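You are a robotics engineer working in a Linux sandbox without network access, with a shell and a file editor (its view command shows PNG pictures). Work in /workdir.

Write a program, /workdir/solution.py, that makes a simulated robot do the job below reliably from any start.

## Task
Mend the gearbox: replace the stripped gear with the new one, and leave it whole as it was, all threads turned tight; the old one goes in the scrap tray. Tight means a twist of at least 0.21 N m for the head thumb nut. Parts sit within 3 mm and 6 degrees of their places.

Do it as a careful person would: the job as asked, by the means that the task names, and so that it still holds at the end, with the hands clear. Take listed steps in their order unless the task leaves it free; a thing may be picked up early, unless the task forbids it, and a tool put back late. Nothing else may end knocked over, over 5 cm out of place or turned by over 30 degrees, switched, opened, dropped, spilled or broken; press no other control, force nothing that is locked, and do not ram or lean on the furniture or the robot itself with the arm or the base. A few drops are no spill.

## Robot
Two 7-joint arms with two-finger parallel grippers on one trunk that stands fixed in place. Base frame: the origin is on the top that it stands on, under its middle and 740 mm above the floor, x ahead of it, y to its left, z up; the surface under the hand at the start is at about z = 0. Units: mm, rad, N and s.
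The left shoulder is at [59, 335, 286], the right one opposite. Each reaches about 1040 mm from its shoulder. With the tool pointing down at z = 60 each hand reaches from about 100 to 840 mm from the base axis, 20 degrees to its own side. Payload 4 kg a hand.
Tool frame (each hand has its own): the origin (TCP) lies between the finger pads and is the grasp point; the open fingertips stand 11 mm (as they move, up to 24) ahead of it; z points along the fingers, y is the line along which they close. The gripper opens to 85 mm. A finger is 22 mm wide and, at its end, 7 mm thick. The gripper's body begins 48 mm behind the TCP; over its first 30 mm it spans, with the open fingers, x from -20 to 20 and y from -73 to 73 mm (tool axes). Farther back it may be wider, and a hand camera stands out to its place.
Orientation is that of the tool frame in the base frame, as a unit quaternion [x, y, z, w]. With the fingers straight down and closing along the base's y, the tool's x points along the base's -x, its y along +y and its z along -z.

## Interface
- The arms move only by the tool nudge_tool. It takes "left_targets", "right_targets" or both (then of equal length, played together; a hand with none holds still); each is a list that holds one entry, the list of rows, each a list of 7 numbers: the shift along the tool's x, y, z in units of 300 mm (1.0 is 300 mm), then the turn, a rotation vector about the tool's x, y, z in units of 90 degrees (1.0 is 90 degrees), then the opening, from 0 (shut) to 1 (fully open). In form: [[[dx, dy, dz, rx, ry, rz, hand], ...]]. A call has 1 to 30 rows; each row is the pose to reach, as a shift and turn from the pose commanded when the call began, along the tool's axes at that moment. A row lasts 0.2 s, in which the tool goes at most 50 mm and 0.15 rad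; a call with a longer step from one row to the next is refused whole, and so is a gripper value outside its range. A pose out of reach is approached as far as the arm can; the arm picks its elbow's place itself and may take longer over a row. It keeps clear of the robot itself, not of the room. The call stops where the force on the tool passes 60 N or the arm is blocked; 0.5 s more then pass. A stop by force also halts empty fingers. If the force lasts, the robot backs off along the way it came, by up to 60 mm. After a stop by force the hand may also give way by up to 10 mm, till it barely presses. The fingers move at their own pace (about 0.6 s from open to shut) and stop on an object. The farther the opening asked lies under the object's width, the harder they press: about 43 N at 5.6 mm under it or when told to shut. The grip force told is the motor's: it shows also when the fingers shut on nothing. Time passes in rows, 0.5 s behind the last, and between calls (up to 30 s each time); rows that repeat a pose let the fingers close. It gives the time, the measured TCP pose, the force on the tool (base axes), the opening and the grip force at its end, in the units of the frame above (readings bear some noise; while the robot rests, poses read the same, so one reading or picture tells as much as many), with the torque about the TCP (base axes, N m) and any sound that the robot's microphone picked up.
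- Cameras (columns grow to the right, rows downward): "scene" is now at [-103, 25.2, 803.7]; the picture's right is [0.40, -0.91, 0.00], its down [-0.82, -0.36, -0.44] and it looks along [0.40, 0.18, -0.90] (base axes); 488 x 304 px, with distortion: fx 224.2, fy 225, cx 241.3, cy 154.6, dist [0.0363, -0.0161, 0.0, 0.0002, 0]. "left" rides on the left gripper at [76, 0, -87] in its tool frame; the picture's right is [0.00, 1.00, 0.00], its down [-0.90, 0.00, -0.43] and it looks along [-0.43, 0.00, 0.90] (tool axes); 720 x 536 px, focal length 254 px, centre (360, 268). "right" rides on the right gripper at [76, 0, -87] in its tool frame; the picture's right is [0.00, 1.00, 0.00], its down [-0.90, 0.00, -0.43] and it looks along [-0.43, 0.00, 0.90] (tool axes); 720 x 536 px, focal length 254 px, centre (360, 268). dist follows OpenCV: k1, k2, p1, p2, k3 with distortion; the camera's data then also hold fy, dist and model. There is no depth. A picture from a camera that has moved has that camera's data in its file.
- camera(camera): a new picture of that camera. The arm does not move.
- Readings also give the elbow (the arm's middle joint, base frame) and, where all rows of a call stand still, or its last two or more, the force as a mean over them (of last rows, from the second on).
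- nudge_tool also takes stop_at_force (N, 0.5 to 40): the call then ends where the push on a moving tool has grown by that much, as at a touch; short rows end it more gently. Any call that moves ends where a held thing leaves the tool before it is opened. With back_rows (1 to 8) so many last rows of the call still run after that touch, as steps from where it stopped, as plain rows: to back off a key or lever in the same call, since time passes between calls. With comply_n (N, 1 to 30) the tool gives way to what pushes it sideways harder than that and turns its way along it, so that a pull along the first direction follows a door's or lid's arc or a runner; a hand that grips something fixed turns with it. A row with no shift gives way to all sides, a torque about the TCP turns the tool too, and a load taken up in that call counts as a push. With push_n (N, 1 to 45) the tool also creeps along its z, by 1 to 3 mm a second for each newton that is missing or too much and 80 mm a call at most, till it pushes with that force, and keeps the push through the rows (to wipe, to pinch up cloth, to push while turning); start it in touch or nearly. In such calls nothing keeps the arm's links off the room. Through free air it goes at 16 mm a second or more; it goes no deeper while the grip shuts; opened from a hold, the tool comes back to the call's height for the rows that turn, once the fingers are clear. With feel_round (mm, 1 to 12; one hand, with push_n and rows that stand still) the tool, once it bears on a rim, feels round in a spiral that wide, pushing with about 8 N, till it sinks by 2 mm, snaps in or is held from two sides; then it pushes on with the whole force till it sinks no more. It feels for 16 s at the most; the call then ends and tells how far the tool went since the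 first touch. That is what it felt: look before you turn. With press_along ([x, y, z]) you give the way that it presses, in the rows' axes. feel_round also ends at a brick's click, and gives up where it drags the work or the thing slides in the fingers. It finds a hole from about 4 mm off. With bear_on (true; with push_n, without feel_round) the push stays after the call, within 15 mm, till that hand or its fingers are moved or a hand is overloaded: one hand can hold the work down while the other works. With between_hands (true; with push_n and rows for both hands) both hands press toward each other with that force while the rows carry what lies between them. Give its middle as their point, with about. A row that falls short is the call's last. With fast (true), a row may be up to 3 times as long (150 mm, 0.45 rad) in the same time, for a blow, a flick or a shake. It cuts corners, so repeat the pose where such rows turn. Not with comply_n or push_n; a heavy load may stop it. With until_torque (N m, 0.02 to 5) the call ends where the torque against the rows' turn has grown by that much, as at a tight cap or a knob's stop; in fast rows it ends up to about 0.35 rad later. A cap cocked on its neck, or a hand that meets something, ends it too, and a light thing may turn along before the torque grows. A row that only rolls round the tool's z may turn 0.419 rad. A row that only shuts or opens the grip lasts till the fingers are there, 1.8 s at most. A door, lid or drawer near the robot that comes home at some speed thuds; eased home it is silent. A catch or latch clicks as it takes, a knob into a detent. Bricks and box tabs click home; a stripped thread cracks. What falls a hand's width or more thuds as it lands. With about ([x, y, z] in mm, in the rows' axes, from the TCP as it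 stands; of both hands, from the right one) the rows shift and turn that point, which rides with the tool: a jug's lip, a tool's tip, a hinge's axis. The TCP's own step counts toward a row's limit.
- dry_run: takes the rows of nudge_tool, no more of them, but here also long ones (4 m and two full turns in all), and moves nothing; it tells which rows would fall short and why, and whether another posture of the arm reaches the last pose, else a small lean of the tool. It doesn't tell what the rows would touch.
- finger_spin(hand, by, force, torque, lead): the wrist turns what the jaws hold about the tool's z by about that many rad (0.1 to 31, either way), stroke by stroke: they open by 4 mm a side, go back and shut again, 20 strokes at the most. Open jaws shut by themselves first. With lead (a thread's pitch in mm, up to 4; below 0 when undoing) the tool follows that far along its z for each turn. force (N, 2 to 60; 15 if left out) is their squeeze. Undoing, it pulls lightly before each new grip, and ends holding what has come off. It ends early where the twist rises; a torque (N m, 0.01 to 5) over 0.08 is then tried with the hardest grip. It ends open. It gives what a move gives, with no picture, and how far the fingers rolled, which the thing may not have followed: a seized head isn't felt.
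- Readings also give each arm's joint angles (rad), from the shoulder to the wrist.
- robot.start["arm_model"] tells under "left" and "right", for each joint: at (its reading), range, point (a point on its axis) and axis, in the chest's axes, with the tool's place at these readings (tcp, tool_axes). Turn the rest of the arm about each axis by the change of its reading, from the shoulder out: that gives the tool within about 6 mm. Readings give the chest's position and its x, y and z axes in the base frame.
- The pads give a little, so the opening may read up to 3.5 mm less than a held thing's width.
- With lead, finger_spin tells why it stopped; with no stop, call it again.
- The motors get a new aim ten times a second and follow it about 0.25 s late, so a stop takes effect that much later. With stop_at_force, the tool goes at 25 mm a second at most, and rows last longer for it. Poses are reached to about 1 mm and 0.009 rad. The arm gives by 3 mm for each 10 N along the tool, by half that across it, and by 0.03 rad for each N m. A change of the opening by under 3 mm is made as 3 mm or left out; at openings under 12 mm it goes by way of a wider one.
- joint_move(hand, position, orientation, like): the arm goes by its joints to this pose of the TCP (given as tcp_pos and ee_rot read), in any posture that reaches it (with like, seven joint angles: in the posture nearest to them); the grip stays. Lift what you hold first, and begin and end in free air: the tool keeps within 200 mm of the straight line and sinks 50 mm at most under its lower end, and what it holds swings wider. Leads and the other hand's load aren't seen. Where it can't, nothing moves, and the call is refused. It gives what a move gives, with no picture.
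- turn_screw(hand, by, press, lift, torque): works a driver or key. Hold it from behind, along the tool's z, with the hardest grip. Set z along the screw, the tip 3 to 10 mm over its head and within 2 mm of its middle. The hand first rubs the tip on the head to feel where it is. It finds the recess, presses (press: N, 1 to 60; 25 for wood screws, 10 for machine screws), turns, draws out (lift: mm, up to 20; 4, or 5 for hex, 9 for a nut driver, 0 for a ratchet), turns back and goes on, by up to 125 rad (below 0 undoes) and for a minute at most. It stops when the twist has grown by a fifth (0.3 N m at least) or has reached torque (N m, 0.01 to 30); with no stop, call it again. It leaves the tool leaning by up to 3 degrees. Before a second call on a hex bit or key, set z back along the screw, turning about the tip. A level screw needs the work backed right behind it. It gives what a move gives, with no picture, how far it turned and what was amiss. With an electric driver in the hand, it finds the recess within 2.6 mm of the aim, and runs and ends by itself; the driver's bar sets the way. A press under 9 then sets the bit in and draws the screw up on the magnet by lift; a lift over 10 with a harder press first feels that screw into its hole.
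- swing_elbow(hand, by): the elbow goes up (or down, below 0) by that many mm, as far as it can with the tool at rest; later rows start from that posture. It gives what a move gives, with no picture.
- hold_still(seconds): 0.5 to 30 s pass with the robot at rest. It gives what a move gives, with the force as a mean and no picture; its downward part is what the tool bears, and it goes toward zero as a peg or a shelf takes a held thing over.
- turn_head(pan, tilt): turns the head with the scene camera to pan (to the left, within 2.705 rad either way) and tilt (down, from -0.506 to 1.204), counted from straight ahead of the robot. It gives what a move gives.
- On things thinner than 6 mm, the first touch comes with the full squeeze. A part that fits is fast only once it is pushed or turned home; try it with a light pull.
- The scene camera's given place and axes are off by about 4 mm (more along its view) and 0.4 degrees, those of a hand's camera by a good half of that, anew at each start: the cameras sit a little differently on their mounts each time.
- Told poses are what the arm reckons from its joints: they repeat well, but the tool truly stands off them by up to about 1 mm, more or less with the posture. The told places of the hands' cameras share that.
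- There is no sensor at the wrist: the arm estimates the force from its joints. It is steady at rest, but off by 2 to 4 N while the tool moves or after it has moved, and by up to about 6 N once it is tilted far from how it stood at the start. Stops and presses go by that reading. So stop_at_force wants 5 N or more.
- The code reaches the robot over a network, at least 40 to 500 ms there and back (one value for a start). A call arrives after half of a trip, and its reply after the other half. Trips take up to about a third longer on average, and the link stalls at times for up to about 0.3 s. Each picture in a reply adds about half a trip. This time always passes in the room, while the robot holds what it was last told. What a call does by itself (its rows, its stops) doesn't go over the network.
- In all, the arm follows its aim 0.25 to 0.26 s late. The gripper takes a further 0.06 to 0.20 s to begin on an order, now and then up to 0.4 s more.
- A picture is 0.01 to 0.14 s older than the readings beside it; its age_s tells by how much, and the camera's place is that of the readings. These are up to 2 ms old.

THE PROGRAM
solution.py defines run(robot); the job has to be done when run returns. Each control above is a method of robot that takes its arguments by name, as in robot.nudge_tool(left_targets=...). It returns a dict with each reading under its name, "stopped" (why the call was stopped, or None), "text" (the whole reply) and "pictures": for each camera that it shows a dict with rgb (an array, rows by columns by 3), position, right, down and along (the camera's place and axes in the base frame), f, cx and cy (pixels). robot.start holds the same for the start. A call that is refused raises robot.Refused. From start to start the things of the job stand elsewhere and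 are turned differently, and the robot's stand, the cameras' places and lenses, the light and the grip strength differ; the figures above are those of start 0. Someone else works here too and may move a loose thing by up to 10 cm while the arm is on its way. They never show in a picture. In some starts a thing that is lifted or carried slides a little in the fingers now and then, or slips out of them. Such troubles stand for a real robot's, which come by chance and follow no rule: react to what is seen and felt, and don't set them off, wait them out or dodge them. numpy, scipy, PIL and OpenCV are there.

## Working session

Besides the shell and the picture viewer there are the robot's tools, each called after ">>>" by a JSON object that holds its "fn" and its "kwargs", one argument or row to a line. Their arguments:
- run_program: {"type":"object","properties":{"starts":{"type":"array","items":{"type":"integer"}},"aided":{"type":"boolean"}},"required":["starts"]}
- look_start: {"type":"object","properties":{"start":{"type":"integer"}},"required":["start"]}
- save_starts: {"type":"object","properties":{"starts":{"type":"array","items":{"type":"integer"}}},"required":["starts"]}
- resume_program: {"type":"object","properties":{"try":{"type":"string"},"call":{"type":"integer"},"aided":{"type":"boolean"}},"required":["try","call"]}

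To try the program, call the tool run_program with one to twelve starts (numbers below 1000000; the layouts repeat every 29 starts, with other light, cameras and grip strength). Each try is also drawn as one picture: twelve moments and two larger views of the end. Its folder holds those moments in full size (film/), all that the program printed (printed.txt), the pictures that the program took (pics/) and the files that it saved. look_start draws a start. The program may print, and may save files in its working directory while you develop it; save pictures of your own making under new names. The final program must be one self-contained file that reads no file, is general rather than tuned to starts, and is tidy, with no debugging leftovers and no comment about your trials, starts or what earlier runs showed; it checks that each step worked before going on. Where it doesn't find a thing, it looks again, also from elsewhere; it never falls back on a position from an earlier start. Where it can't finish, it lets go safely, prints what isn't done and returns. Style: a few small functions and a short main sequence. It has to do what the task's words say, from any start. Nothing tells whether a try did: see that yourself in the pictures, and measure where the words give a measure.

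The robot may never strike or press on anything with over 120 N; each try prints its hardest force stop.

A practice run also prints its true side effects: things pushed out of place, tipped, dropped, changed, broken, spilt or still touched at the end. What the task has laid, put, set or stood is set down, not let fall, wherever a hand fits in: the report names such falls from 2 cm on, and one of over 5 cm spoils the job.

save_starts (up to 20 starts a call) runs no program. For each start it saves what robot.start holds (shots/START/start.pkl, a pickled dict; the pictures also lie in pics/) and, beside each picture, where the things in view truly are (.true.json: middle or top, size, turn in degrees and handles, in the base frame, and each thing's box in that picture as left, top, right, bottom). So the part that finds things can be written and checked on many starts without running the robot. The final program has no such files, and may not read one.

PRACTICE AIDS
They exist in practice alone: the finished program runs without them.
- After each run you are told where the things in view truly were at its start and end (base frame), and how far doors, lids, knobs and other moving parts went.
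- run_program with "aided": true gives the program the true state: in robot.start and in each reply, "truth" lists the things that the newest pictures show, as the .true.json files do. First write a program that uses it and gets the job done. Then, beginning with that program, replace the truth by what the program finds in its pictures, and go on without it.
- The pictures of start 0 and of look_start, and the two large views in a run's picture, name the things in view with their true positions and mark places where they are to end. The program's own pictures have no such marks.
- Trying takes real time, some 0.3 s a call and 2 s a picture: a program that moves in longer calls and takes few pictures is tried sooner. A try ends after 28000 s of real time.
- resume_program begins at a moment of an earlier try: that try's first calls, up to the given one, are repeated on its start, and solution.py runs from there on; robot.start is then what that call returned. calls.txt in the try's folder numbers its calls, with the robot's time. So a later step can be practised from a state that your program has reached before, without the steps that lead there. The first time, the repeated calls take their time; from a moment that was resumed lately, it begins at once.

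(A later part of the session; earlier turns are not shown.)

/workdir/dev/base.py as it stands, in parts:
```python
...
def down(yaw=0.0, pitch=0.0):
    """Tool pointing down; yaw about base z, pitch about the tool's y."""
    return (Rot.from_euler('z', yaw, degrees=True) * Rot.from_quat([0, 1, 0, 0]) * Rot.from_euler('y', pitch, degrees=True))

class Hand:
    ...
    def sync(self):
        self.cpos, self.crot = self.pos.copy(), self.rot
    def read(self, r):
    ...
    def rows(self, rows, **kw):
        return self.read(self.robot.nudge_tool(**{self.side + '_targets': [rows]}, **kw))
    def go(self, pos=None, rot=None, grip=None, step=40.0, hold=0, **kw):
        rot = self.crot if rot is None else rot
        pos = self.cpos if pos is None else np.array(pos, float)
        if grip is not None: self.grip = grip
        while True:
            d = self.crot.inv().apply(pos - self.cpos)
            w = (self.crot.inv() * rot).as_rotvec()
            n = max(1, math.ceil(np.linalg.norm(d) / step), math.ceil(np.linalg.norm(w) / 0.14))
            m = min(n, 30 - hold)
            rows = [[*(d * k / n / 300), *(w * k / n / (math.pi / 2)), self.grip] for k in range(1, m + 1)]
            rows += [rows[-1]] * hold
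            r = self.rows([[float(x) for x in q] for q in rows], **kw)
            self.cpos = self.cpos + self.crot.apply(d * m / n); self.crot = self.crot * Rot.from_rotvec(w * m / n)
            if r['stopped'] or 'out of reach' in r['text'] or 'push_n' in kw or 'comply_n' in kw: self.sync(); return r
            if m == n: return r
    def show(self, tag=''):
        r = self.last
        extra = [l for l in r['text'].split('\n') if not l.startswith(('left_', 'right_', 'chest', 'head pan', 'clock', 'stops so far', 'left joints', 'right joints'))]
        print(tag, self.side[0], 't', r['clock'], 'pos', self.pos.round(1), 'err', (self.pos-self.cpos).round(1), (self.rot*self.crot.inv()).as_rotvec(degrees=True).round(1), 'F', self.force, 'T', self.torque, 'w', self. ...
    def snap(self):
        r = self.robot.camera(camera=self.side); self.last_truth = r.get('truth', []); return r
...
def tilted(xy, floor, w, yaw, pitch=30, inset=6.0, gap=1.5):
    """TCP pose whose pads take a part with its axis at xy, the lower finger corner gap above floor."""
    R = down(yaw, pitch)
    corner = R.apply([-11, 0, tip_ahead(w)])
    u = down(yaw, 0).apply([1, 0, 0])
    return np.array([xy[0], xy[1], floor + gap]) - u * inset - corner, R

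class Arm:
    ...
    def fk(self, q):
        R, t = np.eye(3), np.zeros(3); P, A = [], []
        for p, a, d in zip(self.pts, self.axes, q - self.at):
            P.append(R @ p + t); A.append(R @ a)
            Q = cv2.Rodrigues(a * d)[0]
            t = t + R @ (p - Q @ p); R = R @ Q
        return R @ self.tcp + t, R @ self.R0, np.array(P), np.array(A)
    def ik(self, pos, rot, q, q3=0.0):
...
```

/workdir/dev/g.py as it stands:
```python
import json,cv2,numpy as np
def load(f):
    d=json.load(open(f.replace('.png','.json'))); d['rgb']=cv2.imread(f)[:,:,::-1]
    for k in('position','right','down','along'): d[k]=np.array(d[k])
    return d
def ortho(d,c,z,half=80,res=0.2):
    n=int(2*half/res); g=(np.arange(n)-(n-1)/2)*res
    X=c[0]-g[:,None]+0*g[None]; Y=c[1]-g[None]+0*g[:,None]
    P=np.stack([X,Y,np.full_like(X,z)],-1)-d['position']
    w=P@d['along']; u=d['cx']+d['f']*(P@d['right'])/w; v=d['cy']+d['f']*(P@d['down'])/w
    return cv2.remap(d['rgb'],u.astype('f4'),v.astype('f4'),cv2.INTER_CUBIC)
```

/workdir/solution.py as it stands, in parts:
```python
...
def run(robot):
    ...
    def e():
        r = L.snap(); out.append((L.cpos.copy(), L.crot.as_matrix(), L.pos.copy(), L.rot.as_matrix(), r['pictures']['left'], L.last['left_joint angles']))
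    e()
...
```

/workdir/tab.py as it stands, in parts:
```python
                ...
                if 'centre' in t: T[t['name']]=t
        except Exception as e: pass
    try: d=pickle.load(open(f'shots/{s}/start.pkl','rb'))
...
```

```bash
cd /workdir; D=$(ls -d runs/* | tail -1); ls $D; cat > dev/q.py <<E
import pickle,numpy as np,cv2
np.set_printoptions(suppress=True,precision=2,linewidth=200)
o=pickle.load(open('$D/q.pkl','rb'))
g=lambda p: cv2.GaussianBlur(cv2.cvtColor(p['rgb'],cv2.COLOR_RGB2GRAY).astype('f4'),(0,0),1)
p0=o[0][4]; a=g(p0)
X=np.array([200,-199,13.])
def proj(p,X):
    d=X-p['position']; w=d@p['along']; return np.array([360+p['f']*(d@p['right'])/w,268+p['f']*(d@p['down'])/w])
u0=proj(p0,X); print(u0); x,y=u0.astype(int)
for c,cR,m,mR,p,q in o:
    W=np.eye(2,3,dtype='f4'); _,W=cv2.findTransformECC(a[y-22:y+22,x-22:x+22],g(p)[y-22:y+22,x-22:x+22],W,cv2.MOTION_TRANSLATION,(3,100,1e-6),None,1)
    pc=dict(p0); pc['position']=p0['position']+c-o[0][0]
    print('seen',W[:,2],'told',proj(p,X)-u0,'cmd',proj(pc,X)-u0, q, (p['position']-m)@mR)
E
python3 dev/q.py
```

```text
calls.txt
film
film.png
pics
printed.txt
q.pkl
solution.py
[372.04 233.77]
seen [-0.  0.] told [0. 0.] cmd [0. 0.] [0.552, 0.318, -0.642, 2.107, -0.11, 0.295, 0.548] [ 76.18  -0.09 -87.23]
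seen [ 0.42 -0.19] told [ 0.47 -0.62] cmd [ 0.21 -0.  ] [0.546, 0.319, -0.644, 2.107, -0.112, 0.293, 0.553] [ 76.08   0.41 -87.06]
seen [ 0.55 -0.15] told [ 0.51 -0.57] cmd [ 0.41 -0.  ] [0.546, 0.319, -0.644, 2.107, -0.112, 0.293, 0.553] [ 76.13   0.41 -87.15]
seen [ 0.52 -0.17] told [ 0.58 -0.57] cmd [ 0.62 -0.  ] [0.546, 0.319, -0.644, 2.107, -0.112, 0.293, 0.553] [ 76.04   0.31 -87.2 ]
seen [ 0.53 -0.17] told [ 0.51 -0.57] cmd [ 0.83 -0.  ] [0.546, 0.319, -0.644, 2.107, -0.112, 0.293, 0.553] [ 76.13   0.41 -87.15]
seen [ 0.5  -0.15] told [ 0.49 -0.57] cmd [ 1.04 -0.  ] [0.546, 0.319, -0.644, 2.107, -0.112, 0.293, 0.553] [ 76.13   0.41 -87.15]
seen [ 0.42 -0.18] told [ 0.49 -0.57] cmd [ 1.24 -0.  ] [0.546, 0.319, -0.644, 2.107, -0.112, 0.293, 0.553] [ 76.13   0.51 -87.15]
seen [ 1.21 -0.08] told [ 1.76 -0.11] cmd [ 1.45 -0.  ] [0.545, 0.323, -0.644, 2.103, -0.11, 0.295, 0.555] [ 76.37   0.21 -87.35]
seen [ 1.21 -0.06] told [ 1.78 -0.07] cmd [ 1.66 -0.  ] [0.546, 0.323, -0.644, 2.103, -0.11, 0.295, 0.555] [ 76.42   0.11 -87.44]
seen [ 1.2  -0.06] told [ 1.77 -0.07] cmd [1.66 0.2 ] [0.545, 0.323, -0.644, 2.103, -0.11, 0.295, 0.555] [ 76.42   0.21 -87.44]
seen [ 1.19 -0.06] told [ 1.78 -0.07] cmd [1.66 0.41] [0.546, 0.323, -0.644, 2.103, -0.11, 0.295, 0.555] [ 76.42   0.11 -87.44]
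seen [ 1.2  -0.05] told [ 1.78 -0.07] cmd [1.66 0.61] [0.546, 0.323, -0.644, 2.103, -0.11, 0.295, 0.555] [ 76.42   0.11 -87.44]
seen [ 1.22 -0.08] told [ 1.77 -0.07] cmd [1.66 0.81] [0.545, 0.323, -0.644, 2.103, -0.11, 0.295, 0.555] [ 76.42   0.21 -87.44]
seen [ 1.21 -0.06] told [ 1.78 -0.07] cmd [1.66 1.02] [0.546, 0.323, -0.644, 2.103, -0.11, 0.295, 0.555] [ 76.42   0.21 -87.44]
seen [0.85 0.33] told [1.09 1.09] cmd [1.67 1.22] [0.553, 0.323, -0.639, 2.101, -0.106, 0.295, 0.55] [ 76.4    0.61 -87.22]
seen [0.84 0.33] told [1.06 1.17] cmd [1.67 1.43] [0.553, 0.323, -0.639, 2.101, -0.106, 0.295, 0.55] [ 76.49   0.51 -87.17]
seen [0.88 0.35] told [1.09 1.17] cmd [1.67 1.63] [0.553, 0.323, -0.639, 2.101, -0.106, 0.295, 0.55] [ 76.49   0.51 -87.17]
seen [0.88 0.39] told [1.32 1.05] cmd [1.67 1.63] [0.553, 0.321, -0.639, 2.1, -0.106, 0.298, 0.548] [ 75.93   0.53 -87.19]
seen [1.03 0.39] told [1.69 1.19] cmd [1.67 1.63] [0.548, 0.325, -0.642, 2.098, -0.105, 0.3, 0.548] [ 76.31   0.26 -87.33]
seen [ 1.03 -0.05] told [1.37 0.01] cmd [1.67 1.63] [0.553, 0.323, -0.639, 2.098, -0.101, 0.302, 0.539] [ 76.3    0.18 -86.96]
seen [1.15 0.17] told [1.45 0.36] cmd [1.67 1.63] [0.555, 0.323, -0.641, 2.098, -0.099, 0.302, 0.538] [ 76.47  -0.75 -87.34]
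seen [0.78 0.1 ] told [1.   0.44] cmd [1.67 1.63] [0.553, 0.323, -0.639, 2.094, -0.096, 0.305, 0.536] [ 76.12   1.15 -87.54]
seen [1.13 0.02] told [1.46 0.03] cmd [1.67 1.63] [0.552, 0.326, -0.642, 2.093, -0.094, 0.307, 0.534] [ 75.52   0.55 -87.31]
```

```bash
cd /workdir; sed -i 's/^X=.*/X=np.array([263,-160,8.])/' dev/q.py; sed -i 's/, q, (p.*$/)/' dev/q.py; python3 dev/q.py | head -30 > a.txt;  sed -i 's/^X=.*/X=np.array([140,-196,25.])/' dev/q.py; python3 dev/q.py > b.txt; paste a.txt b.txt
```

```text
[320.09 266.44]	[424.37 233.94]
seen [-0.  0.] told [0. 0.] cmd [0. 0.]	seen [ 0. -0.] told [0. 0.] cmd [0. 0.]
seen [ 0.07 -0.09] told [ 0.36 -0.54] cmd [ 0.21 -0.  ]	seen [ 0.87 -0.56] told [ 0.61 -0.64] cmd [ 0.22 -0.  ]
seen [ 0.09 -0.09] told [ 0.42 -0.51] cmd [ 0.41 -0.  ]	seen [ 0.93 -0.44] told [ 0.64 -0.59] cmd [ 0.43 -0.  ]
seen [ 0.1  -0.08] told [ 0.48 -0.51] cmd [ 0.62 -0.  ]	seen [ 0.92 -0.43] told [ 0.7  -0.59] cmd [ 0.65 -0.  ]
seen [ 0.09 -0.06] told [ 0.42 -0.51] cmd [ 0.82 -0.  ]	seen [ 0.93 -0.5 ] told [ 0.64 -0.59] cmd [ 0.86 -0.  ]
seen [ 0.09 -0.07] told [ 0.4  -0.51] cmd [ 1.03 -0.  ]	seen [ 0.92 -0.51] told [ 0.62 -0.59] cmd [ 1.08 -0.  ]
seen [ 0.11 -0.06] told [ 0.39 -0.51] cmd [ 1.24 -0.  ]	seen [ 0.9  -0.53] told [ 0.61 -0.59] cmd [ 1.3 -0. ]
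seen [ 0.08 -0.05] told [ 1.65 -0.03] cmd [ 1.44 -0.  ]	seen [ 2.09 -0.05] told [ 1.95 -0.12] cmd [ 1.51 -0.  ]
seen [ 0.02 -0.03] told [1.69 0.  ] cmd [ 1.65 -0.  ]	seen [ 2.08 -0.02] told [ 1.95 -0.08] cmd [ 1.73 -0.  ]
seen [ 0.02 -0.03] told [1.69 0.  ] cmd [1.65 0.2 ]	seen [ 2.08 -0.06] told [ 1.94 -0.08] cmd [1.73 0.21]
seen [ 0.02 -0.01] told [1.69 0.  ] cmd [1.64 0.41]	seen [ 2.08 -0.05] told [ 1.95 -0.08] cmd [1.74 0.42]
seen [ 0.03 -0.01] told [1.69 0.  ] cmd [1.64 0.61]	seen [ 2.09 -0.04] told [ 1.95 -0.08] cmd [1.74 0.63]
seen [ 0.04 -0.03] told [1.69 0.  ] cmd [1.64 0.82]	seen [ 2.09 -0.04] told [ 1.94 -0.08] cmd [1.75 0.85]
seen [ 0.08 -0.05] told [1.69 0.  ] cmd [1.64 1.02]	seen [ 2.07 -0.05] told [ 1.95 -0.08] cmd [1.75 1.06]
seen [-0.25  0.24] told [0.91 1.2 ] cmd [1.63 1.23]	seen [1.71 0.93] told [1.33 1.12] cmd [1.76 1.27]
seen [-0.29  0.27] told [0.88 1.28] cmd [1.63 1.43]	seen [1.72 0.91] told [1.3  1.21] cmd [1.77 1.49]
seen [-0.29  0.26] told [0.91 1.28] cmd [1.63 1.64]	seen [1.71 0.92] told [1.33 1.21] cmd [1.77 1.7 ]
seen [-0.3   0.28] told [1.31 1.1 ] cmd [1.63 1.64]	seen [1.63 0.96] told [1.4  1.06] cmd [1.77 1.7 ]
seen [-0.32  0.26] told [1.59 1.28] cmd [1.63 1.64]	seen [2.1  1.02] told [1.89 1.21] cmd [1.77 1.7 ]
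seen [ 0.08 -0.08] told [1.16 0.  ] cmd [1.63 1.64]	seen [1.83 0.06] told [1.59 0.17] cmd [1.77 1.7 ]
seen [ 0.04 -0.  ] told [1.24 0.37] cmd [1.63 1.64]	seen [2.12 0.66] told [1.67 0.53] cmd [1.77 1.7 ]
seen [ 0.06 -0.01] told [0.83 0.41] cmd [1.63 1.64]	seen [1.6  0.35] told [1.15 0.62] cmd [1.77 1.7 ]
seen [ 0.12 -0.05] told [1.2 0. ] cmd [1.63 1.64]	seen [1.97 0.16] told [1.68 0.23] cmd [1.77 1.7 ]
```

```bash
cd /workdir; cat > dev/o.py <<'E'
import sys; sys.path.insert(0,'dev')
from g import *
def tile(f,c,z,half=75,res=0.22):
    d=load(f); a=ortho(d,c,z,half,res); a=np.clip((a/255.)**0.6*255,0,255).astype('u1').copy(); n=a.shape[0]
    for k in range(-70,71,10):
        p=int(n/2+k/res)
        for q in range(-70,71,10):
            cv2.circle(a,(p,int(n/2+q/res)),1,(255,0,255),-1)
    cv2.putText(a,f'{f[-12:]} z={z}',(3,14),0,0.5,(255,255,0),1)
    return a
M=(315,-90)
T=[tile('runs/008_start0/pics/031_left.png',M,124),tile('runs/008_start0/pics/051_left.png',M,92),tile('runs/009_start0/pics/082_left.png',M,68,),tile('runs/009_start0/pics/103_left.png',M,4,half=90,res=0.264)]
T=[t[:680,:680] for t in T]
cv2.imwrite('m.png',np.vstack([np.hstack(T[:2]),np.hstack(T[2:])])[:,:,::-1])
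E
python3 dev/o.py
```

```text
(no output)
```

View /workdir/m.png

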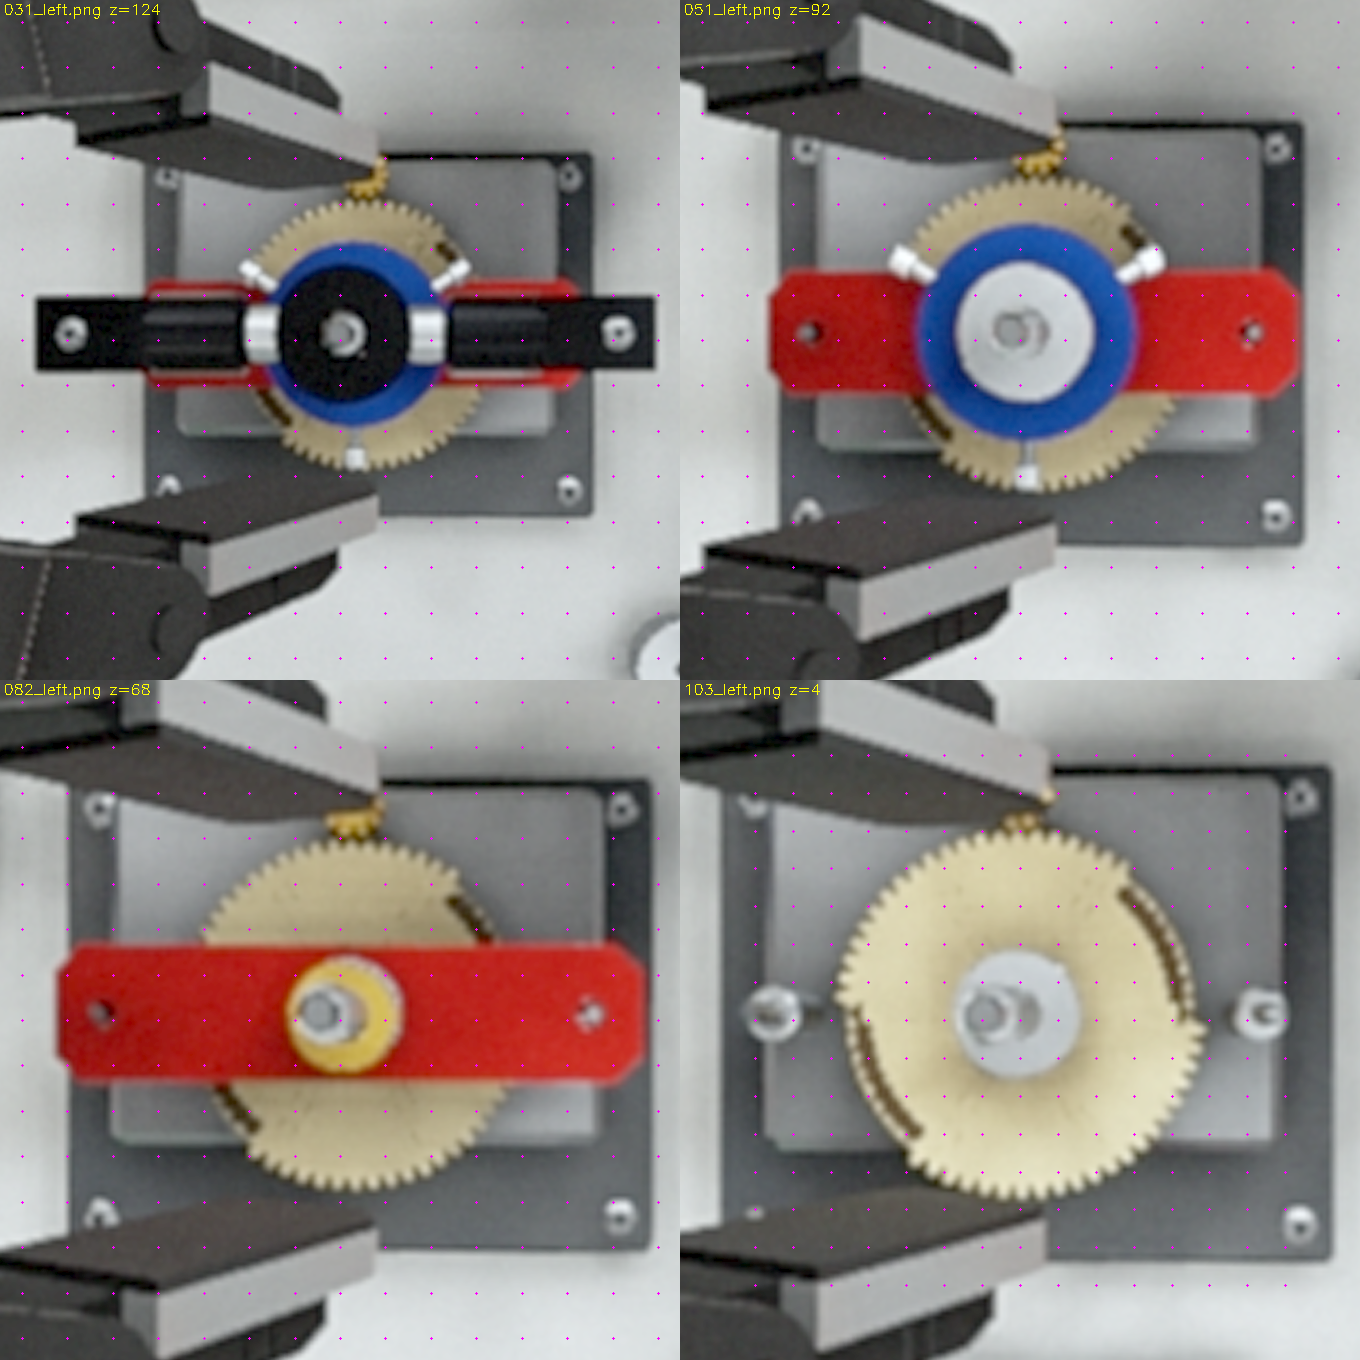

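```bash
cd /workdir; cat > dev/aided.py <<'E'
import pickle
NAMES = dict(nut='head thumb nut', rotor='rotor head', swash='swash plate', collar='shaft collar', block='bearing block', old='stripped gear', new='new gear', tray='scrap tray')
# seat, height, width, floor, inset
P = dict(nut=(130, 13, 32, 1.5, 11), rotor=(100, 30, 30, 7, 6), swash=(82, 18, 28, 11, 4.5), collar=(68, 14, 22, 1.5, 6), block=(56, 12, 30, 1.2, 6), old=(32, 23, 28, 10, 6), new=(32, 23, 28, 10, 6))
def run(robot):
    R = Hand(robot, 'right'); L = Hand(robot, 'left'); A = Arm(robot.start, 'left')
    known = {}; LOG = []
    def note(r):
        for t in r.get('truth', []):
            for k, n in NAMES.items():
                if t['name'] == n and 'centre' in t:
                    c = np.array(t['centre'], float); y = math.radians(t['yaw'])
                    if k == 'swash': c[:2] -= 5 * np.array([math.sin(y), -math.cos(y)])
                    if k in known and np.linalg.norm(c - known[k][0]) > 4 and k != held[0]: print('   MOVED', k, known[k], c, t['yaw'], t['tilt'], 't', r['clock'])
                    known[k] = (c, t['yaw'], t['tilt'])
    held = [None]
    def look(tag, name=None):
        r = L.snap(); note(r); LOG.append((tag, name, r['pictures']['left'], r.get('truth'), L.pos.copy(), L.rot.as_quat(), L.width))
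        if name:
            c, y, t = known[name]
            print('  ', tag, name, 't', r['clock'], 'at', c.round(1), y, 'tilt', t, 'in hand', down(yawof(), 0).inv().apply(c - L.pos).round(1), 'w', L.width)
    def yawof():
        y = L.crot.apply([0, 1, 0]); return math.degrees(math.atan2(-y[0], y[1]))
    def grasp_pose(name, xy, foot, yaw):
        s, h, w, fl, inset = P[name]
        return tilted(xy, foot, w, yaw, 0 if name == 'nut' else 30, inset, fl)
    def best_yaw(name, xy):
        best = []
        for yaw in range(-60, 200, 10):
            p, Q = grasp_pose(name, xy, 0, yaw)
            q = A.ik(p, Q, [0.5, 0.6, -0.4, 2.0, 0.0, 0.5, 1.9 - math.radians(yaw)], -0.4)
            if q is None: continue
            wrist = A.fk(q)[2][5]
            d = np.array([math.cos(math.radians(yaw)), math.sin(math.radians(yaw))])
            cost = abs(yaw - 90) / 100 + 30 * max(0, q[3] - 2.3) + max(0, 170 - np.hypot(*wrist[:2])) / 20 + max(0, 70 - np.linalg.norm(xy + 90 * d - M)) / 10
            best.append((cost, yaw, q))
        c, yaw, q = min(best, key=lambda b: b[0]); print('yaw for', name, xy, yaw, round(c, 2), q.round(2)); return yaw
    def pick(name, foot, yaw):
        s, h, w, fl, inset = P[name]
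        for k in range(3):
            p, Q = grasp_pose(name, known[name][0][:2] if foot == 0 else M, foot, yaw)
            L.go([p[0], p[1], max(L.cpos[2], 190)], Q, grip=(w + 16) / 85); look('over', name)
            p, Q = grasp_pose(name, known[name][0][:2] if foot == 0 else M, foot, yaw)
            L.go(p + [0, 0, 45], step=25); look('near', name)
            p, Q = grasp_pose(name, known[name][0][:2] if foot == 0 else M, foot, yaw)
            L.go(p + [0, 0, 45]); L.go(p, step=4, stop_at_force=10); L.show('at')
            L.go(grip=0); look('shut', name)
            if abs(L.width - w) < 3: held[0] = name; return p
            L.go(grip=(w + 16) / 85); L.go([*L.cpos[:2], 190])
        raise RuntimeError('pick ' + name)
    def chk(name):
        if abs(L.width - P[name][2]) > 3:
            L.show('LOST'); robot.hold_still(seconds=2); look('lost', name); note(robot.camera(camera='scene')); print(known[name]); raise RuntimeError('lost ' + name)
    def put(name, xy, yaw, z=0):
        s, h, w, fl, inset = P[name]
        p, Q = grasp_pose(name, xy, z, yaw)
        L.go([p[0], p[1], L.cpos[2]], Q); L.show('carried'); look('carried', name); chk(name)
        L.go(p + [0, 0, 15], step=25); chk(name); L.go(p - [0, 0, 5], step=2.5, stop_at_force=6); L.show('put'); look('put', name)
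        L.go(grip=(w + 16) / 85); held[0] = None; L.go(L.cpos + [0, 0, 60]); look('left', name)
        L.go([*L.cpos[:2], 190])
    def mount(name, yaw=90):
        s, h, w, fl, inset = P[name]
        L.go(L.cpos + [0, 0, 150], step=25); look('lifted', name); chk(name)
        p, Q = grasp_pose(name, M, 150, yaw)
        L.go(p, Q); look('above', name); chk(name)
        for k in range(5):
            e = M - known[name][0][:2]
            if np.abs(e).max() > 0.9: L.go(L.cpos + [*e, 0])
            z0 = L.cpos.copy()
            L.go(L.cpos - [0, 0, 150 - s + 4], step=4, stop_at_force=8); L.show('down'); look('down', name)
            if known[name][0][2] - h / 2 < s + (9 if name == 'nut' else 2): break
            L.go(z0 + [*np.random.randn(2) * 0.5, 0], step=8); look('above', name)
        if name != 'nut':
            L.go(grip=(w + 16) / 85); held[0] = None; L.go([*L.cpos[:2], 200], step=25); look('mounted', name)
    try:
        note(robot.start); note(robot.turn_head(pan=0.1, tilt=1.15)); 
        R.go([330, -480, 430], down(-20)); R.show()
        r = robot.camera(camera='scene'); note(r); LOG.append(('survey', None, r['pictures']['scene'], r.get('truth'), None, None, None))
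        L.go([300, 200, 330], down(60, 25), grip=1); look('survey')
        M = known['nut'][0][:2].copy(); print('M', M)
        L.go([M[0], M[1] - 40, 330], down(90, 30)); look('survey')
        L.go([M[0], M[1], 190], down(90, 30)); look('cal')
        for yaw in (0, 90, 180, 225):
            L.go([M[0], M[1], 195], down(yaw, 0)); look('cal'); L.show('cal')
        L.go(rot=down(90), grip=0.55); L.go([*M, 154.5]); held[0] = 'nut'
        for i in range(5):
            L.read(robot.finger_spin(hand='left', by=-25, force=30, lead=-1.0)); L.sync(); L.show('spin')
            if L.width < 34: break
        L.grip = 0
        L.go(L.cpos + [0, 0, 45], step=8); look('lifted', 'nut')
        L.read(robot.joint_move(hand='left', position=[*M, 210], orientation=list(down(90).as_quat()), like=[0.77,0.62,-0.4,1.57,0.26,1.01,0.33])); L.sync(); L.show('jm')
        spots = dict(nut=(75, -130), rotor=(10, -180), block=(-55, -180), swash=(-120, -150), collar=(-120, -70))
        put('nut', M + spots['nut'], 90)
        for name in ('rotor', 'swash', 'collar', 'block', 'old'):
            p = pick(name, P[name][0], 90)
            L.go(L.cpos + [0, 0, 150 - P[name][0]], step=8, stop_at_force=15); L.show('up'); look('lifted', name); chk(name)
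            if name != 'old': put(name, M + spots[name], 90)
        xy = known['tray'][0][:2]; yaw = best_yaw('old', xy)
        p, Q = grasp_pose('old', xy, 150, yaw); L.go(p, Q); look('over tray', 'tray')
        put('old', known['tray'][0][:2], yaw, 4)
        pick('new', 0, best_yaw('new', known['new'][0][:2])); mount('new')
        for name in ('block', 'collar', 'swash', 'rotor', 'nut'):
            pick(name, 0, 90); mount(name)
        for i in range(5):
            r = L.read(robot.finger_spin(hand='left', by=25, force=20, lead=1.0, torque=0.35)); L.sync(); L.show('spin'); look('spun', 'nut')
            if 'stopped' in r['text']: break
        L.go(L.cpos + [0, 0, 60], grip=0.6); look('end', 'nut'); print(known)
    except RuntimeError as e:
        print('FAILED', e)
    for l in LOG: l[2]['rgb'] = cv2.imencode('.png', l[2]['rgb'])[1]
    pickle.dump(LOG, open('log.pkl', 'wb'))
E
python3 - <<'E'
s=open('/workdir/dev/base.py').read()
old="""            self.cpos = self.cpos + self.crot.apply(d * m / n); self.crot"""
new="""            if r['stopped'] and 'changed by as much' in r['text'] and np.linalg.norm(d) > 0:
                v = self.crot.apply(d); v /= np.linalg.norm(v); self.cpos = self.cpos + v * ((self.pos - self.cpos) @ v); return r
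            self.cpos = self.cpos + self.crot.apply(d * m / n); self.crot"""
assert old in s
open('/workdir/dev/base.py','w').write(s.replace(old,new))
E
cat dev/base.py dev/aided.py > solution.py; df -h /workdir | tail -1
```

```text
/dev/vda        252G  1.6G   80G   2% /
```

>>> {"fn": "run_program", "kwargs": {
  "starts": [1,16],
  "aided": true
}}

```text
start 1: the program crashed; ended at 233 s after 24 calls; force stops 0; side effects: rotor nut is still touched; picture: runs/013_start1/film.png
truly, at the start (base frame, mm): new gear middle [116.0, 78.0, 12.0], turned -72.0 degrees; bearing block middle [265.0, -140.0, 62.0], turned -90.0 degrees; swash plate middle [260.0, -140.0, 91.0], turned -90.0 degrees; rotor head middle [265.0, -140.0, 115.0], turned -90.0 degrees; head thumb nut middle [265.0, -140.0, 136.0], turned -90.0 degrees; stripped gear middle [265.0, -140.0, 44.0], turned -90.0 degrees; scrap tray top [221.0, 270.0, 4.0], turned -95.0 degrees; leaflet middle [503.0, -84.0, 133.0], turned -82.0 degrees; blue tool box lid middle [573.0, -495.0, 270.0], turned to -0.0 degrees (shut 0.0, open 100.0); scrap tray middle [221.0, 270.0, 13.0], turned -95.0 degrees; blue tool box middle [581.0, -498.0, 115.0], turned 65.0 degrees
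truly, at the end (base frame, mm): new gear middle [116.0, 78.0, 12.0], turned -72.0 degrees; bearing block middle [265.0, -140.0, 62.0], turned -90.0 degrees; swash plate middle [260.0, -140.0, 91.0], turned -90.0 degrees; rotor head middle [265.0, -140.0, 115.0], turned -90.0 degrees; head thumb nut middle [265.0, -139.0, 193.0], turned -55.0 degrees; stripped gear middle [265.0, -140.0, 44.0], turned -90.0 degrees; scrap tray top [221.0, 270.0, 4.0], turned -95.0 degrees; leaflet middle [503.0, -84.0, 133.0], turned -82.0 degrees; blue tool box lid middle [573.0, -495.0, 270.0], turned to -0.0 degrees (shut 0.0, open 100.0); folded orange t-shirt middle [270.0, -523.0, 31.0], turned -89.0 degrees; blue tool box middle [581.0, -498.0, 115.0], turned 65.0 degrees; folded orange t-shirt middle [279.0, -518.0, 10.0], turned -91.0 degrees
truly, parts that move: blue tool box lid turns from 0 (shut) to 100 (open) degrees: -0 at the start, -0 to -0 on the way, -0 at the end; tail rotor turns from 0 (shut) to 360 (open) degrees: -0 at the start, -0 to -0 on the way, -0 at the end
 r t 4.1 pos [ 330.4 -479.8  430.5] err [0.4 0.2 0.5] [ 0.1 -0.1 -0. ] F [-0.8  0.9  0.5] T [-0.11  0.17 -0.16] w 85.2 0.0 q [-1.73  0.41 -1.79  1.45  0.4   1.77  2.79] []
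M [ 265. -140.]
cal l t 15.2 pos [ 265.4 -140.1  194.9] err [ 0.4 -0.1 -0.1] [-0.2  0.   0. ] F [ 0.   1.2 -1.1] T [-0.23  0.06 -0.12] w 85.2 0.0 q [ 0.71  0.72 -0.81  1.42  0.53  1.23  1.57] []
cal l t 18.6 pos [ 265.4 -140.4  195. ] err [ 0.4 -0.4  0. ] [ 0.1 -0.1  0.3] F [ 0.3  0.4 -0.8] T [-0.12 -0.12 -0.02] w 85.2 0.0 q [ 0.92  0.62 -0.41  1.43  0.26  1.15  0.2 ] []
cal l t 22.0 pos [ 264.8 -140.   194.8] err [-0.2  0.  -0.2] [-0.2  0.1 -0.2] F [ 1.6  1.1 -0.5] T [-0.1   0.14 -0.08] w 85.2 0.1 q [ 1.14  0.57 -0.02  1.44  0.01  1.12 -1.16] []
cal l t 24.3 pos [ 265.5 -140.3  194.5] err [ 0.5 -0.3 -0.5] [ 0.2  0.1 -0.1] F [ 1.2  1.2 -0.8] T [-0.19  0.19  0.06] w 85.2 0.1 q [ 1.26  0.58  0.17  1.44 -0.1   1.14 -1.86] []
spin l t 91.4 pos [ 265.2 -139.6  156.3] err [0. 0. 0.] [0. 0. 0.] F [ 1.4  1.5 -1.5] T [-0.3   0.18  0.1 ] w 47.9 0.2 q [ 1.52  0.67  0.63  1.52 -0.44  1.09 -3.06] ['fingers rolled: -13.265', 'strokes: 5']
spin l t 162.4 pos [ 264.9 -139.7  157.9] err [0. 0. 0.] [0. 0. 0.] F [ 0.3  0.3 -1.5] T [-0.07 -0.01 -0.1 ] w 47.6 0.1 q [ 1.56  0.68  0.68  1.52 -0.45  1.1  -3.06] ['fingers rolled: -12.566', 'strokes: 5']
spin l t 230.8 pos [ 265.2 -139.9  165.7] err [0. 0. 0.] [0. 0. 0.] F [ 2.6  1.7 -1. ] T [-0.43  0.26 -0.15] w 32.0 36.1 q [ 1.6   0.7   0.77  1.5  -0.51  1.16 -3.  ] ['fingers rolled: -12.566', 'strokes: 5', 'stopped: it has come off its thread and is still held']
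Traceback (most recent call last):
  File "solution.py", line 184, in run
    L.go(L.cpos + [0, 0, 45], step=8); look('lifted', 'nut')
                                       ~~~~^^^^^^^^^^^^^^^^^
  File "solution.py", line 115, in look
    print('  ', tag, name, 't', r['clock'], 'at', c.round(1), y, 'tilt', t, 'in hand', down(yawof(), 0).inv().apply(c - L.pos).round(1), 'w', L.width)
                                ~^^^^^^^^^
KeyError: 'clock'

start 16: the program crashed; ended at 231 s after 24 calls; force stops 0; side effects: rotor nut is still touched; picture: runs/013_start16/film.png
truly, at the start (base frame, mm): new gear middle [116.0, 214.0, 12.0], turned -145.0 degrees; bearing block middle [265.0, -140.0, 62.0], turned -90.0 degrees; swash plate middle [260.0, -140.0, 91.0], turned -90.0 degrees; rotor head middle [265.0, -140.0, 115.0], turned -90.0 degrees; head thumb nut middle [265.0, -140.0, 136.0], turned -90.0 degrees; stripped gear middle [265.0, -140.0, 44.0], turned -90.0 degrees; scrap tray top [167.0, 49.0, 4.0], turned -165.0 degrees; tail rotor middle [570.0, 74.0, 541.0], turned to -0.0 degrees (shut 0.0, open 360.0); blue tool box lid middle [573.0, -495.0, 270.0], turned to -0.0 degrees (shut 0.0, open 100.0); leaflet middle [519.0, -25.0, 133.0], turned -97.0 degrees; blue tool box middle [581.0, -498.0, 115.0], turned 65.0 degrees
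truly, at the end (base frame, mm): new gear middle [116.0, 214.0, 12.0], turned -145.0 degrees; bearing block middle [265.0, -140.0, 62.0], turned -90.0 degrees; swash plate middle [260.0, -140.0, 91.0], turned -90.0 degrees; rotor head middle [265.0, -140.0, 115.0], turned -90.0 degrees; head thumb nut middle [265.0, -140.0, 193.0], turned -53.0 degrees; stripped gear middle [265.0, -140.0, 44.0], turned -90.0 degrees; scrap tray top [167.0, 49.0, 4.0], turned -165.0 degrees; blue tool box lid middle [573.0, -495.0, 270.0], turned to -0.0 degrees (shut 0.0, open 100.0); scrap tray middle [167.0, 49.0, 13.0], turned -165.0 degrees; leaflet middle [519.0, -25.0, 133.0], turned -97.0 degrees; folded orange t-shirt middle [270.0, -523.0, 31.0], turned -89.0 degrees; blue tool box middle [581.0, -498.0, 115.0], turned 65.0 degrees; folded orange t-shirt middle [278.0, -518.0, 10.0], turned -91.0 degrees
truly, parts that move: tail rotor turns from 0 (shut) to 360 (open) degrees: -0 at the start, -0 to -0 on the way, -0 at the end; blue tool box lid turns from 0 (shut) to 100 (open) degrees: -0 at the start, -0 to -0 on the way, -0 at the end
 r t 4.0 pos [ 329.7 -480.4  430.3] err [-0.3 -0.4  0.3] [ 0.1 -0.2  0.3] F [0.9 0.  0.8] T [-0.21  0.12 -0.06] w 85.1 0.1 q [-1.77  0.35 -1.75  1.45  0.35  1.74  2.87] []
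M [ 265. -140.]
cal l t 15.1 pos [ 264.2 -139.6  195.1] err [-0.8  0.4  0.1] [ 0.   0.2 -0.2] F [ 1.2 -0.2 -0.3] T [0.1  0.1  0.06] w 85.1 0.0 q [ 0.88  0.62 -0.47  1.43  0.29  1.16  1.76] []
cal l t 18.2 pos [ 264.7 -139.7  195. ] err [-0.3  0.3  0. ] [0.1 0.2 0.1] F [ 1.   0.2 -1.2] T [ 0.09 -0.05  0.11] w 85.1 0.0 q [ 1.12  0.58 -0.06  1.44  0.04  1.13  0.38] []
cal l t 21.2 pos [ 264.8 -139.7  194.5] err [-0.2  0.3 -0.5] [0.2 0.2 0.2] F [ 1.8 -1.2 -0.9] T [0.23 0.08 0.28] w 85.1 0.1 q [ 1.34  0.58  0.3   1.44 -0.18  1.15 -1.01] []
cal l t 23.0 pos [ 264.8 -139.4  194.9] err [-0.2  0.6 -0.1] [-0.1  0.1  0. ] F [ 1.   0.1 -0.8] T [-0.06 -0.02  0.12] w 85.1 0.1 q [ 1.46  0.6   0.51  1.46 -0.31  1.16 -1.69] []
spin l t 89.6 pos [ 265.  -139.7  157.3] err [0. 0. 0.] [0. 0. 0.] F [ 0.7 -0.9  0. ] T [0.14 0.04 0.15] w 48.1 0.0 q [ 1.57  0.69  0.71  1.52 -0.5   1.12 -3.  ] ['fingers rolled: -13.265', 'strokes: 5']
spin l t 160.0 pos [ 264.7 -139.9  159.4] err [0. 0. 0.] [0. 0. 0.] F [ 0.4  0.3 -1.3] T [-0.04 -0.11  0.01] w 48.1 0.1 q [ 1.55  0.68  0.67  1.5  -0.45  1.12 -3.06] ['fingers rolled: -12.566', 'strokes: 5']
spin l t 229.3 pos [ 264.8 -139.4  166.8] err [0. 0. 0.] [0. 0. 0.] F [ 0.7 -0.5 -1.2] T [0.17 0.02 0.06] w 31.8 29.0 q [ 1.58  0.68  0.73  1.5  -0.5   1.15 -3.01] ['fingers rolled: -12.566', 'strokes: 5', 'stopped: it has come off its thread and is still held']
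Traceback (most recent call last):
  File "solution.py", line 184, in run
    L.go(L.cpos + [0, 0, 45], step=8); look('lifted', 'nut')
                                       ~~~~^^^^^^^^^^^^^^^^^
  File "solution.py", line 115, in look
    print('  ', tag, name, 't', r['clock'], 'at', c.round(1), y, 'tilt', t, 'in hand', down(yawof(), 0).inv().apply(c - L.pos).round(1), 'w', L.width)
                                ~^^^^^^^^^
KeyError: 'clock'
```

```bash
cd /workdir; D=$(ls -d runs/* | tail -2 | head -1); cut -c1-260 $D/printed.txt | sed 's/ T \[[^]]*\]//; s/stopped in row.*asked.*/STOP/' 
```

```text
 r t 4.1 pos [ 330.4 -479.8  430.5] err [0.4 0.2 0.5] [ 0.1 -0.1 -0. ] F [-0.8  0.9  0.5] w 85.2 0.0 q [-1.73  0.41 -1.79  1.45  0.4   1.77  2.79] []
M [ 265. -140.]
cal l t 15.2 pos [ 265.4 -140.1  194.9] err [ 0.4 -0.1 -0.1] [-0.2  0.   0. ] F [ 0.   1.2 -1.1] w 85.2 0.0 q [ 0.71  0.72 -0.81  1.42  0.53  1.23  1.57] []
cal l t 18.6 pos [ 265.4 -140.4  195. ] err [ 0.4 -0.4  0. ] [ 0.1 -0.1  0.3] F [ 0.3  0.4 -0.8] w 85.2 0.0 q [ 0.92  0.62 -0.41  1.43  0.26  1.15  0.2 ] []
cal l t 22.0 pos [ 264.8 -140.   194.8] err [-0.2  0.  -0.2] [-0.2  0.1 -0.2] F [ 1.6  1.1 -0.5] w 85.2 0.1 q [ 1.14  0.57 -0.02  1.44  0.01  1.12 -1.16] []
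cal l t 24.3 pos [ 265.5 -140.3  194.5] err [ 0.5 -0.3 -0.5] [ 0.2  0.1 -0.1] F [ 1.2  1.2 -0.8] w 85.2 0.1 q [ 1.26  0.58  0.17  1.44 -0.1   1.14 -1.86] []
spin l t 91.4 pos [ 265.2 -139.6  156.3] err [0. 0. 0.] [0. 0. 0.] F [ 1.4  1.5 -1.5] w 47.9 0.2 q [ 1.52  0.67  0.63  1.52 -0.44  1.09 -3.06] ['fingers rolled: -13.265', 'strokes: 5']
spin l t 162.4 pos [ 264.9 -139.7  157.9] err [0. 0. 0.] [0. 0. 0.] F [ 0.3  0.3 -1.5] w 47.6 0.1 q [ 1.56  0.68  0.68  1.52 -0.45  1.1  -3.06] ['fingers rolled: -12.566', 'strokes: 5']
spin l t 230.8 pos [ 265.2 -139.9  165.7] err [0. 0. 0.] [0. 0. 0.] F [ 2.6  1.7 -1. ] w 32.0 36.1 q [ 1.6   0.7   0.77  1.5  -0.51  1.16 -3.  ] ['fingers rolled: -12.566', 'strokes: 5', 'stopped: it has come off its thread and is still h
Traceback (most recent call last):
  File "solution.py", line 184, in run
    L.go(L.cpos + [0, 0, 45], step=8); look('lifted', 'nut')
                                       ~~~~^^^^^^^^^^^^^^^^^
  File "solution.py", line 115, in look
    print('  ', tag, name, 't', r['clock'], 'at', c.round(1), y, 'tilt', t, 'in hand', down(yawof(), 0).inv().apply(c - L.pos).round(1), 'w', L.width)
                                ~^^^^^^^^^
KeyError: 'clock'
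```

```bash
cd /workdir; python3 - <<'E'
s=open('dev/aided.py').read()
s=s.replace("r['clock']","L.last['clock']").replace("import pickle","import pickle, time")
s=s.replace("""        for i in range(5):
            L.read(robot.finger_spin(hand='left', by=-25, force=30, lead=-1.0)); L.sync(); L.show('spin')
            if L.width < 34: break
        L.grip = 0
""","""        def roll(a, grip):
            n = math.ceil(abs(a) / 0.41)
            L.rows([[0, 0, 0, 0, 0, 0, grip]] + [[0, 0, 0, 0, 0, a * k / n / (math.pi / 2), grip] for k in range(1, n + 1)]); L.crot = L.crot * Rot.from_rotvec([0, 0, a]); L.grip = grip
        roll(math.radians(120), 0.55); print('wall', time.time() - T0)
        for i in range(12):
            roll(-4.6, 0); L.show('undo'); z = L.cpos[2] + 0.73
            r = L.go(L.cpos + [0, 0, 7], step=1.5, stop_at_force=6); L.show('pull')
            if not r['stopped']: break
            L.go([*M, z], grip=0.5); roll(4.6, 0.5)
        strokes = i + 1; print('wall', time.time() - T0)
""")
s=s.replace("""L.read(robot.joint_move(hand='left', position=[*M, 210], orientation=list(down(90).as_quat()), like=[0.77,0.62,-0.4,1.57,0.26,1.01,0.33])); L.sync(); L.show('jm')""","L.go(rot=down(90)); L.show('back')")
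s=s.replace("    known = {}; LOG = []","    known = {}; LOG = []; T0 = time.time(); print('T0', T0)")
s=s.replace("""        for i in range(5):
            r = L.read(robot.finger_spin(hand='left', by=25""","""        print('wall', time.time() - T0)
        for i in range(5):
            r = L.read(robot.finger_spin(hand='left', by=25""")
s=s.replace("    for l in LOG:","    print('wall', time.time() - T0)\n    for l in LOG:")
s=s.replace("except RuntimeError as e:","except Exception as e:")
s=s.replace("for yaw in (0, 90, 180, 225):","for yaw in (225, 110, 0):").replace("L.go(rot=down(90), grip=0.55)","L.go(rot=down(90), grip=0.55)")
open('dev/aided.py','w').write(s)
E
cat dev/base.py dev/aided.py > solution.py
```

```text
(no output)
```

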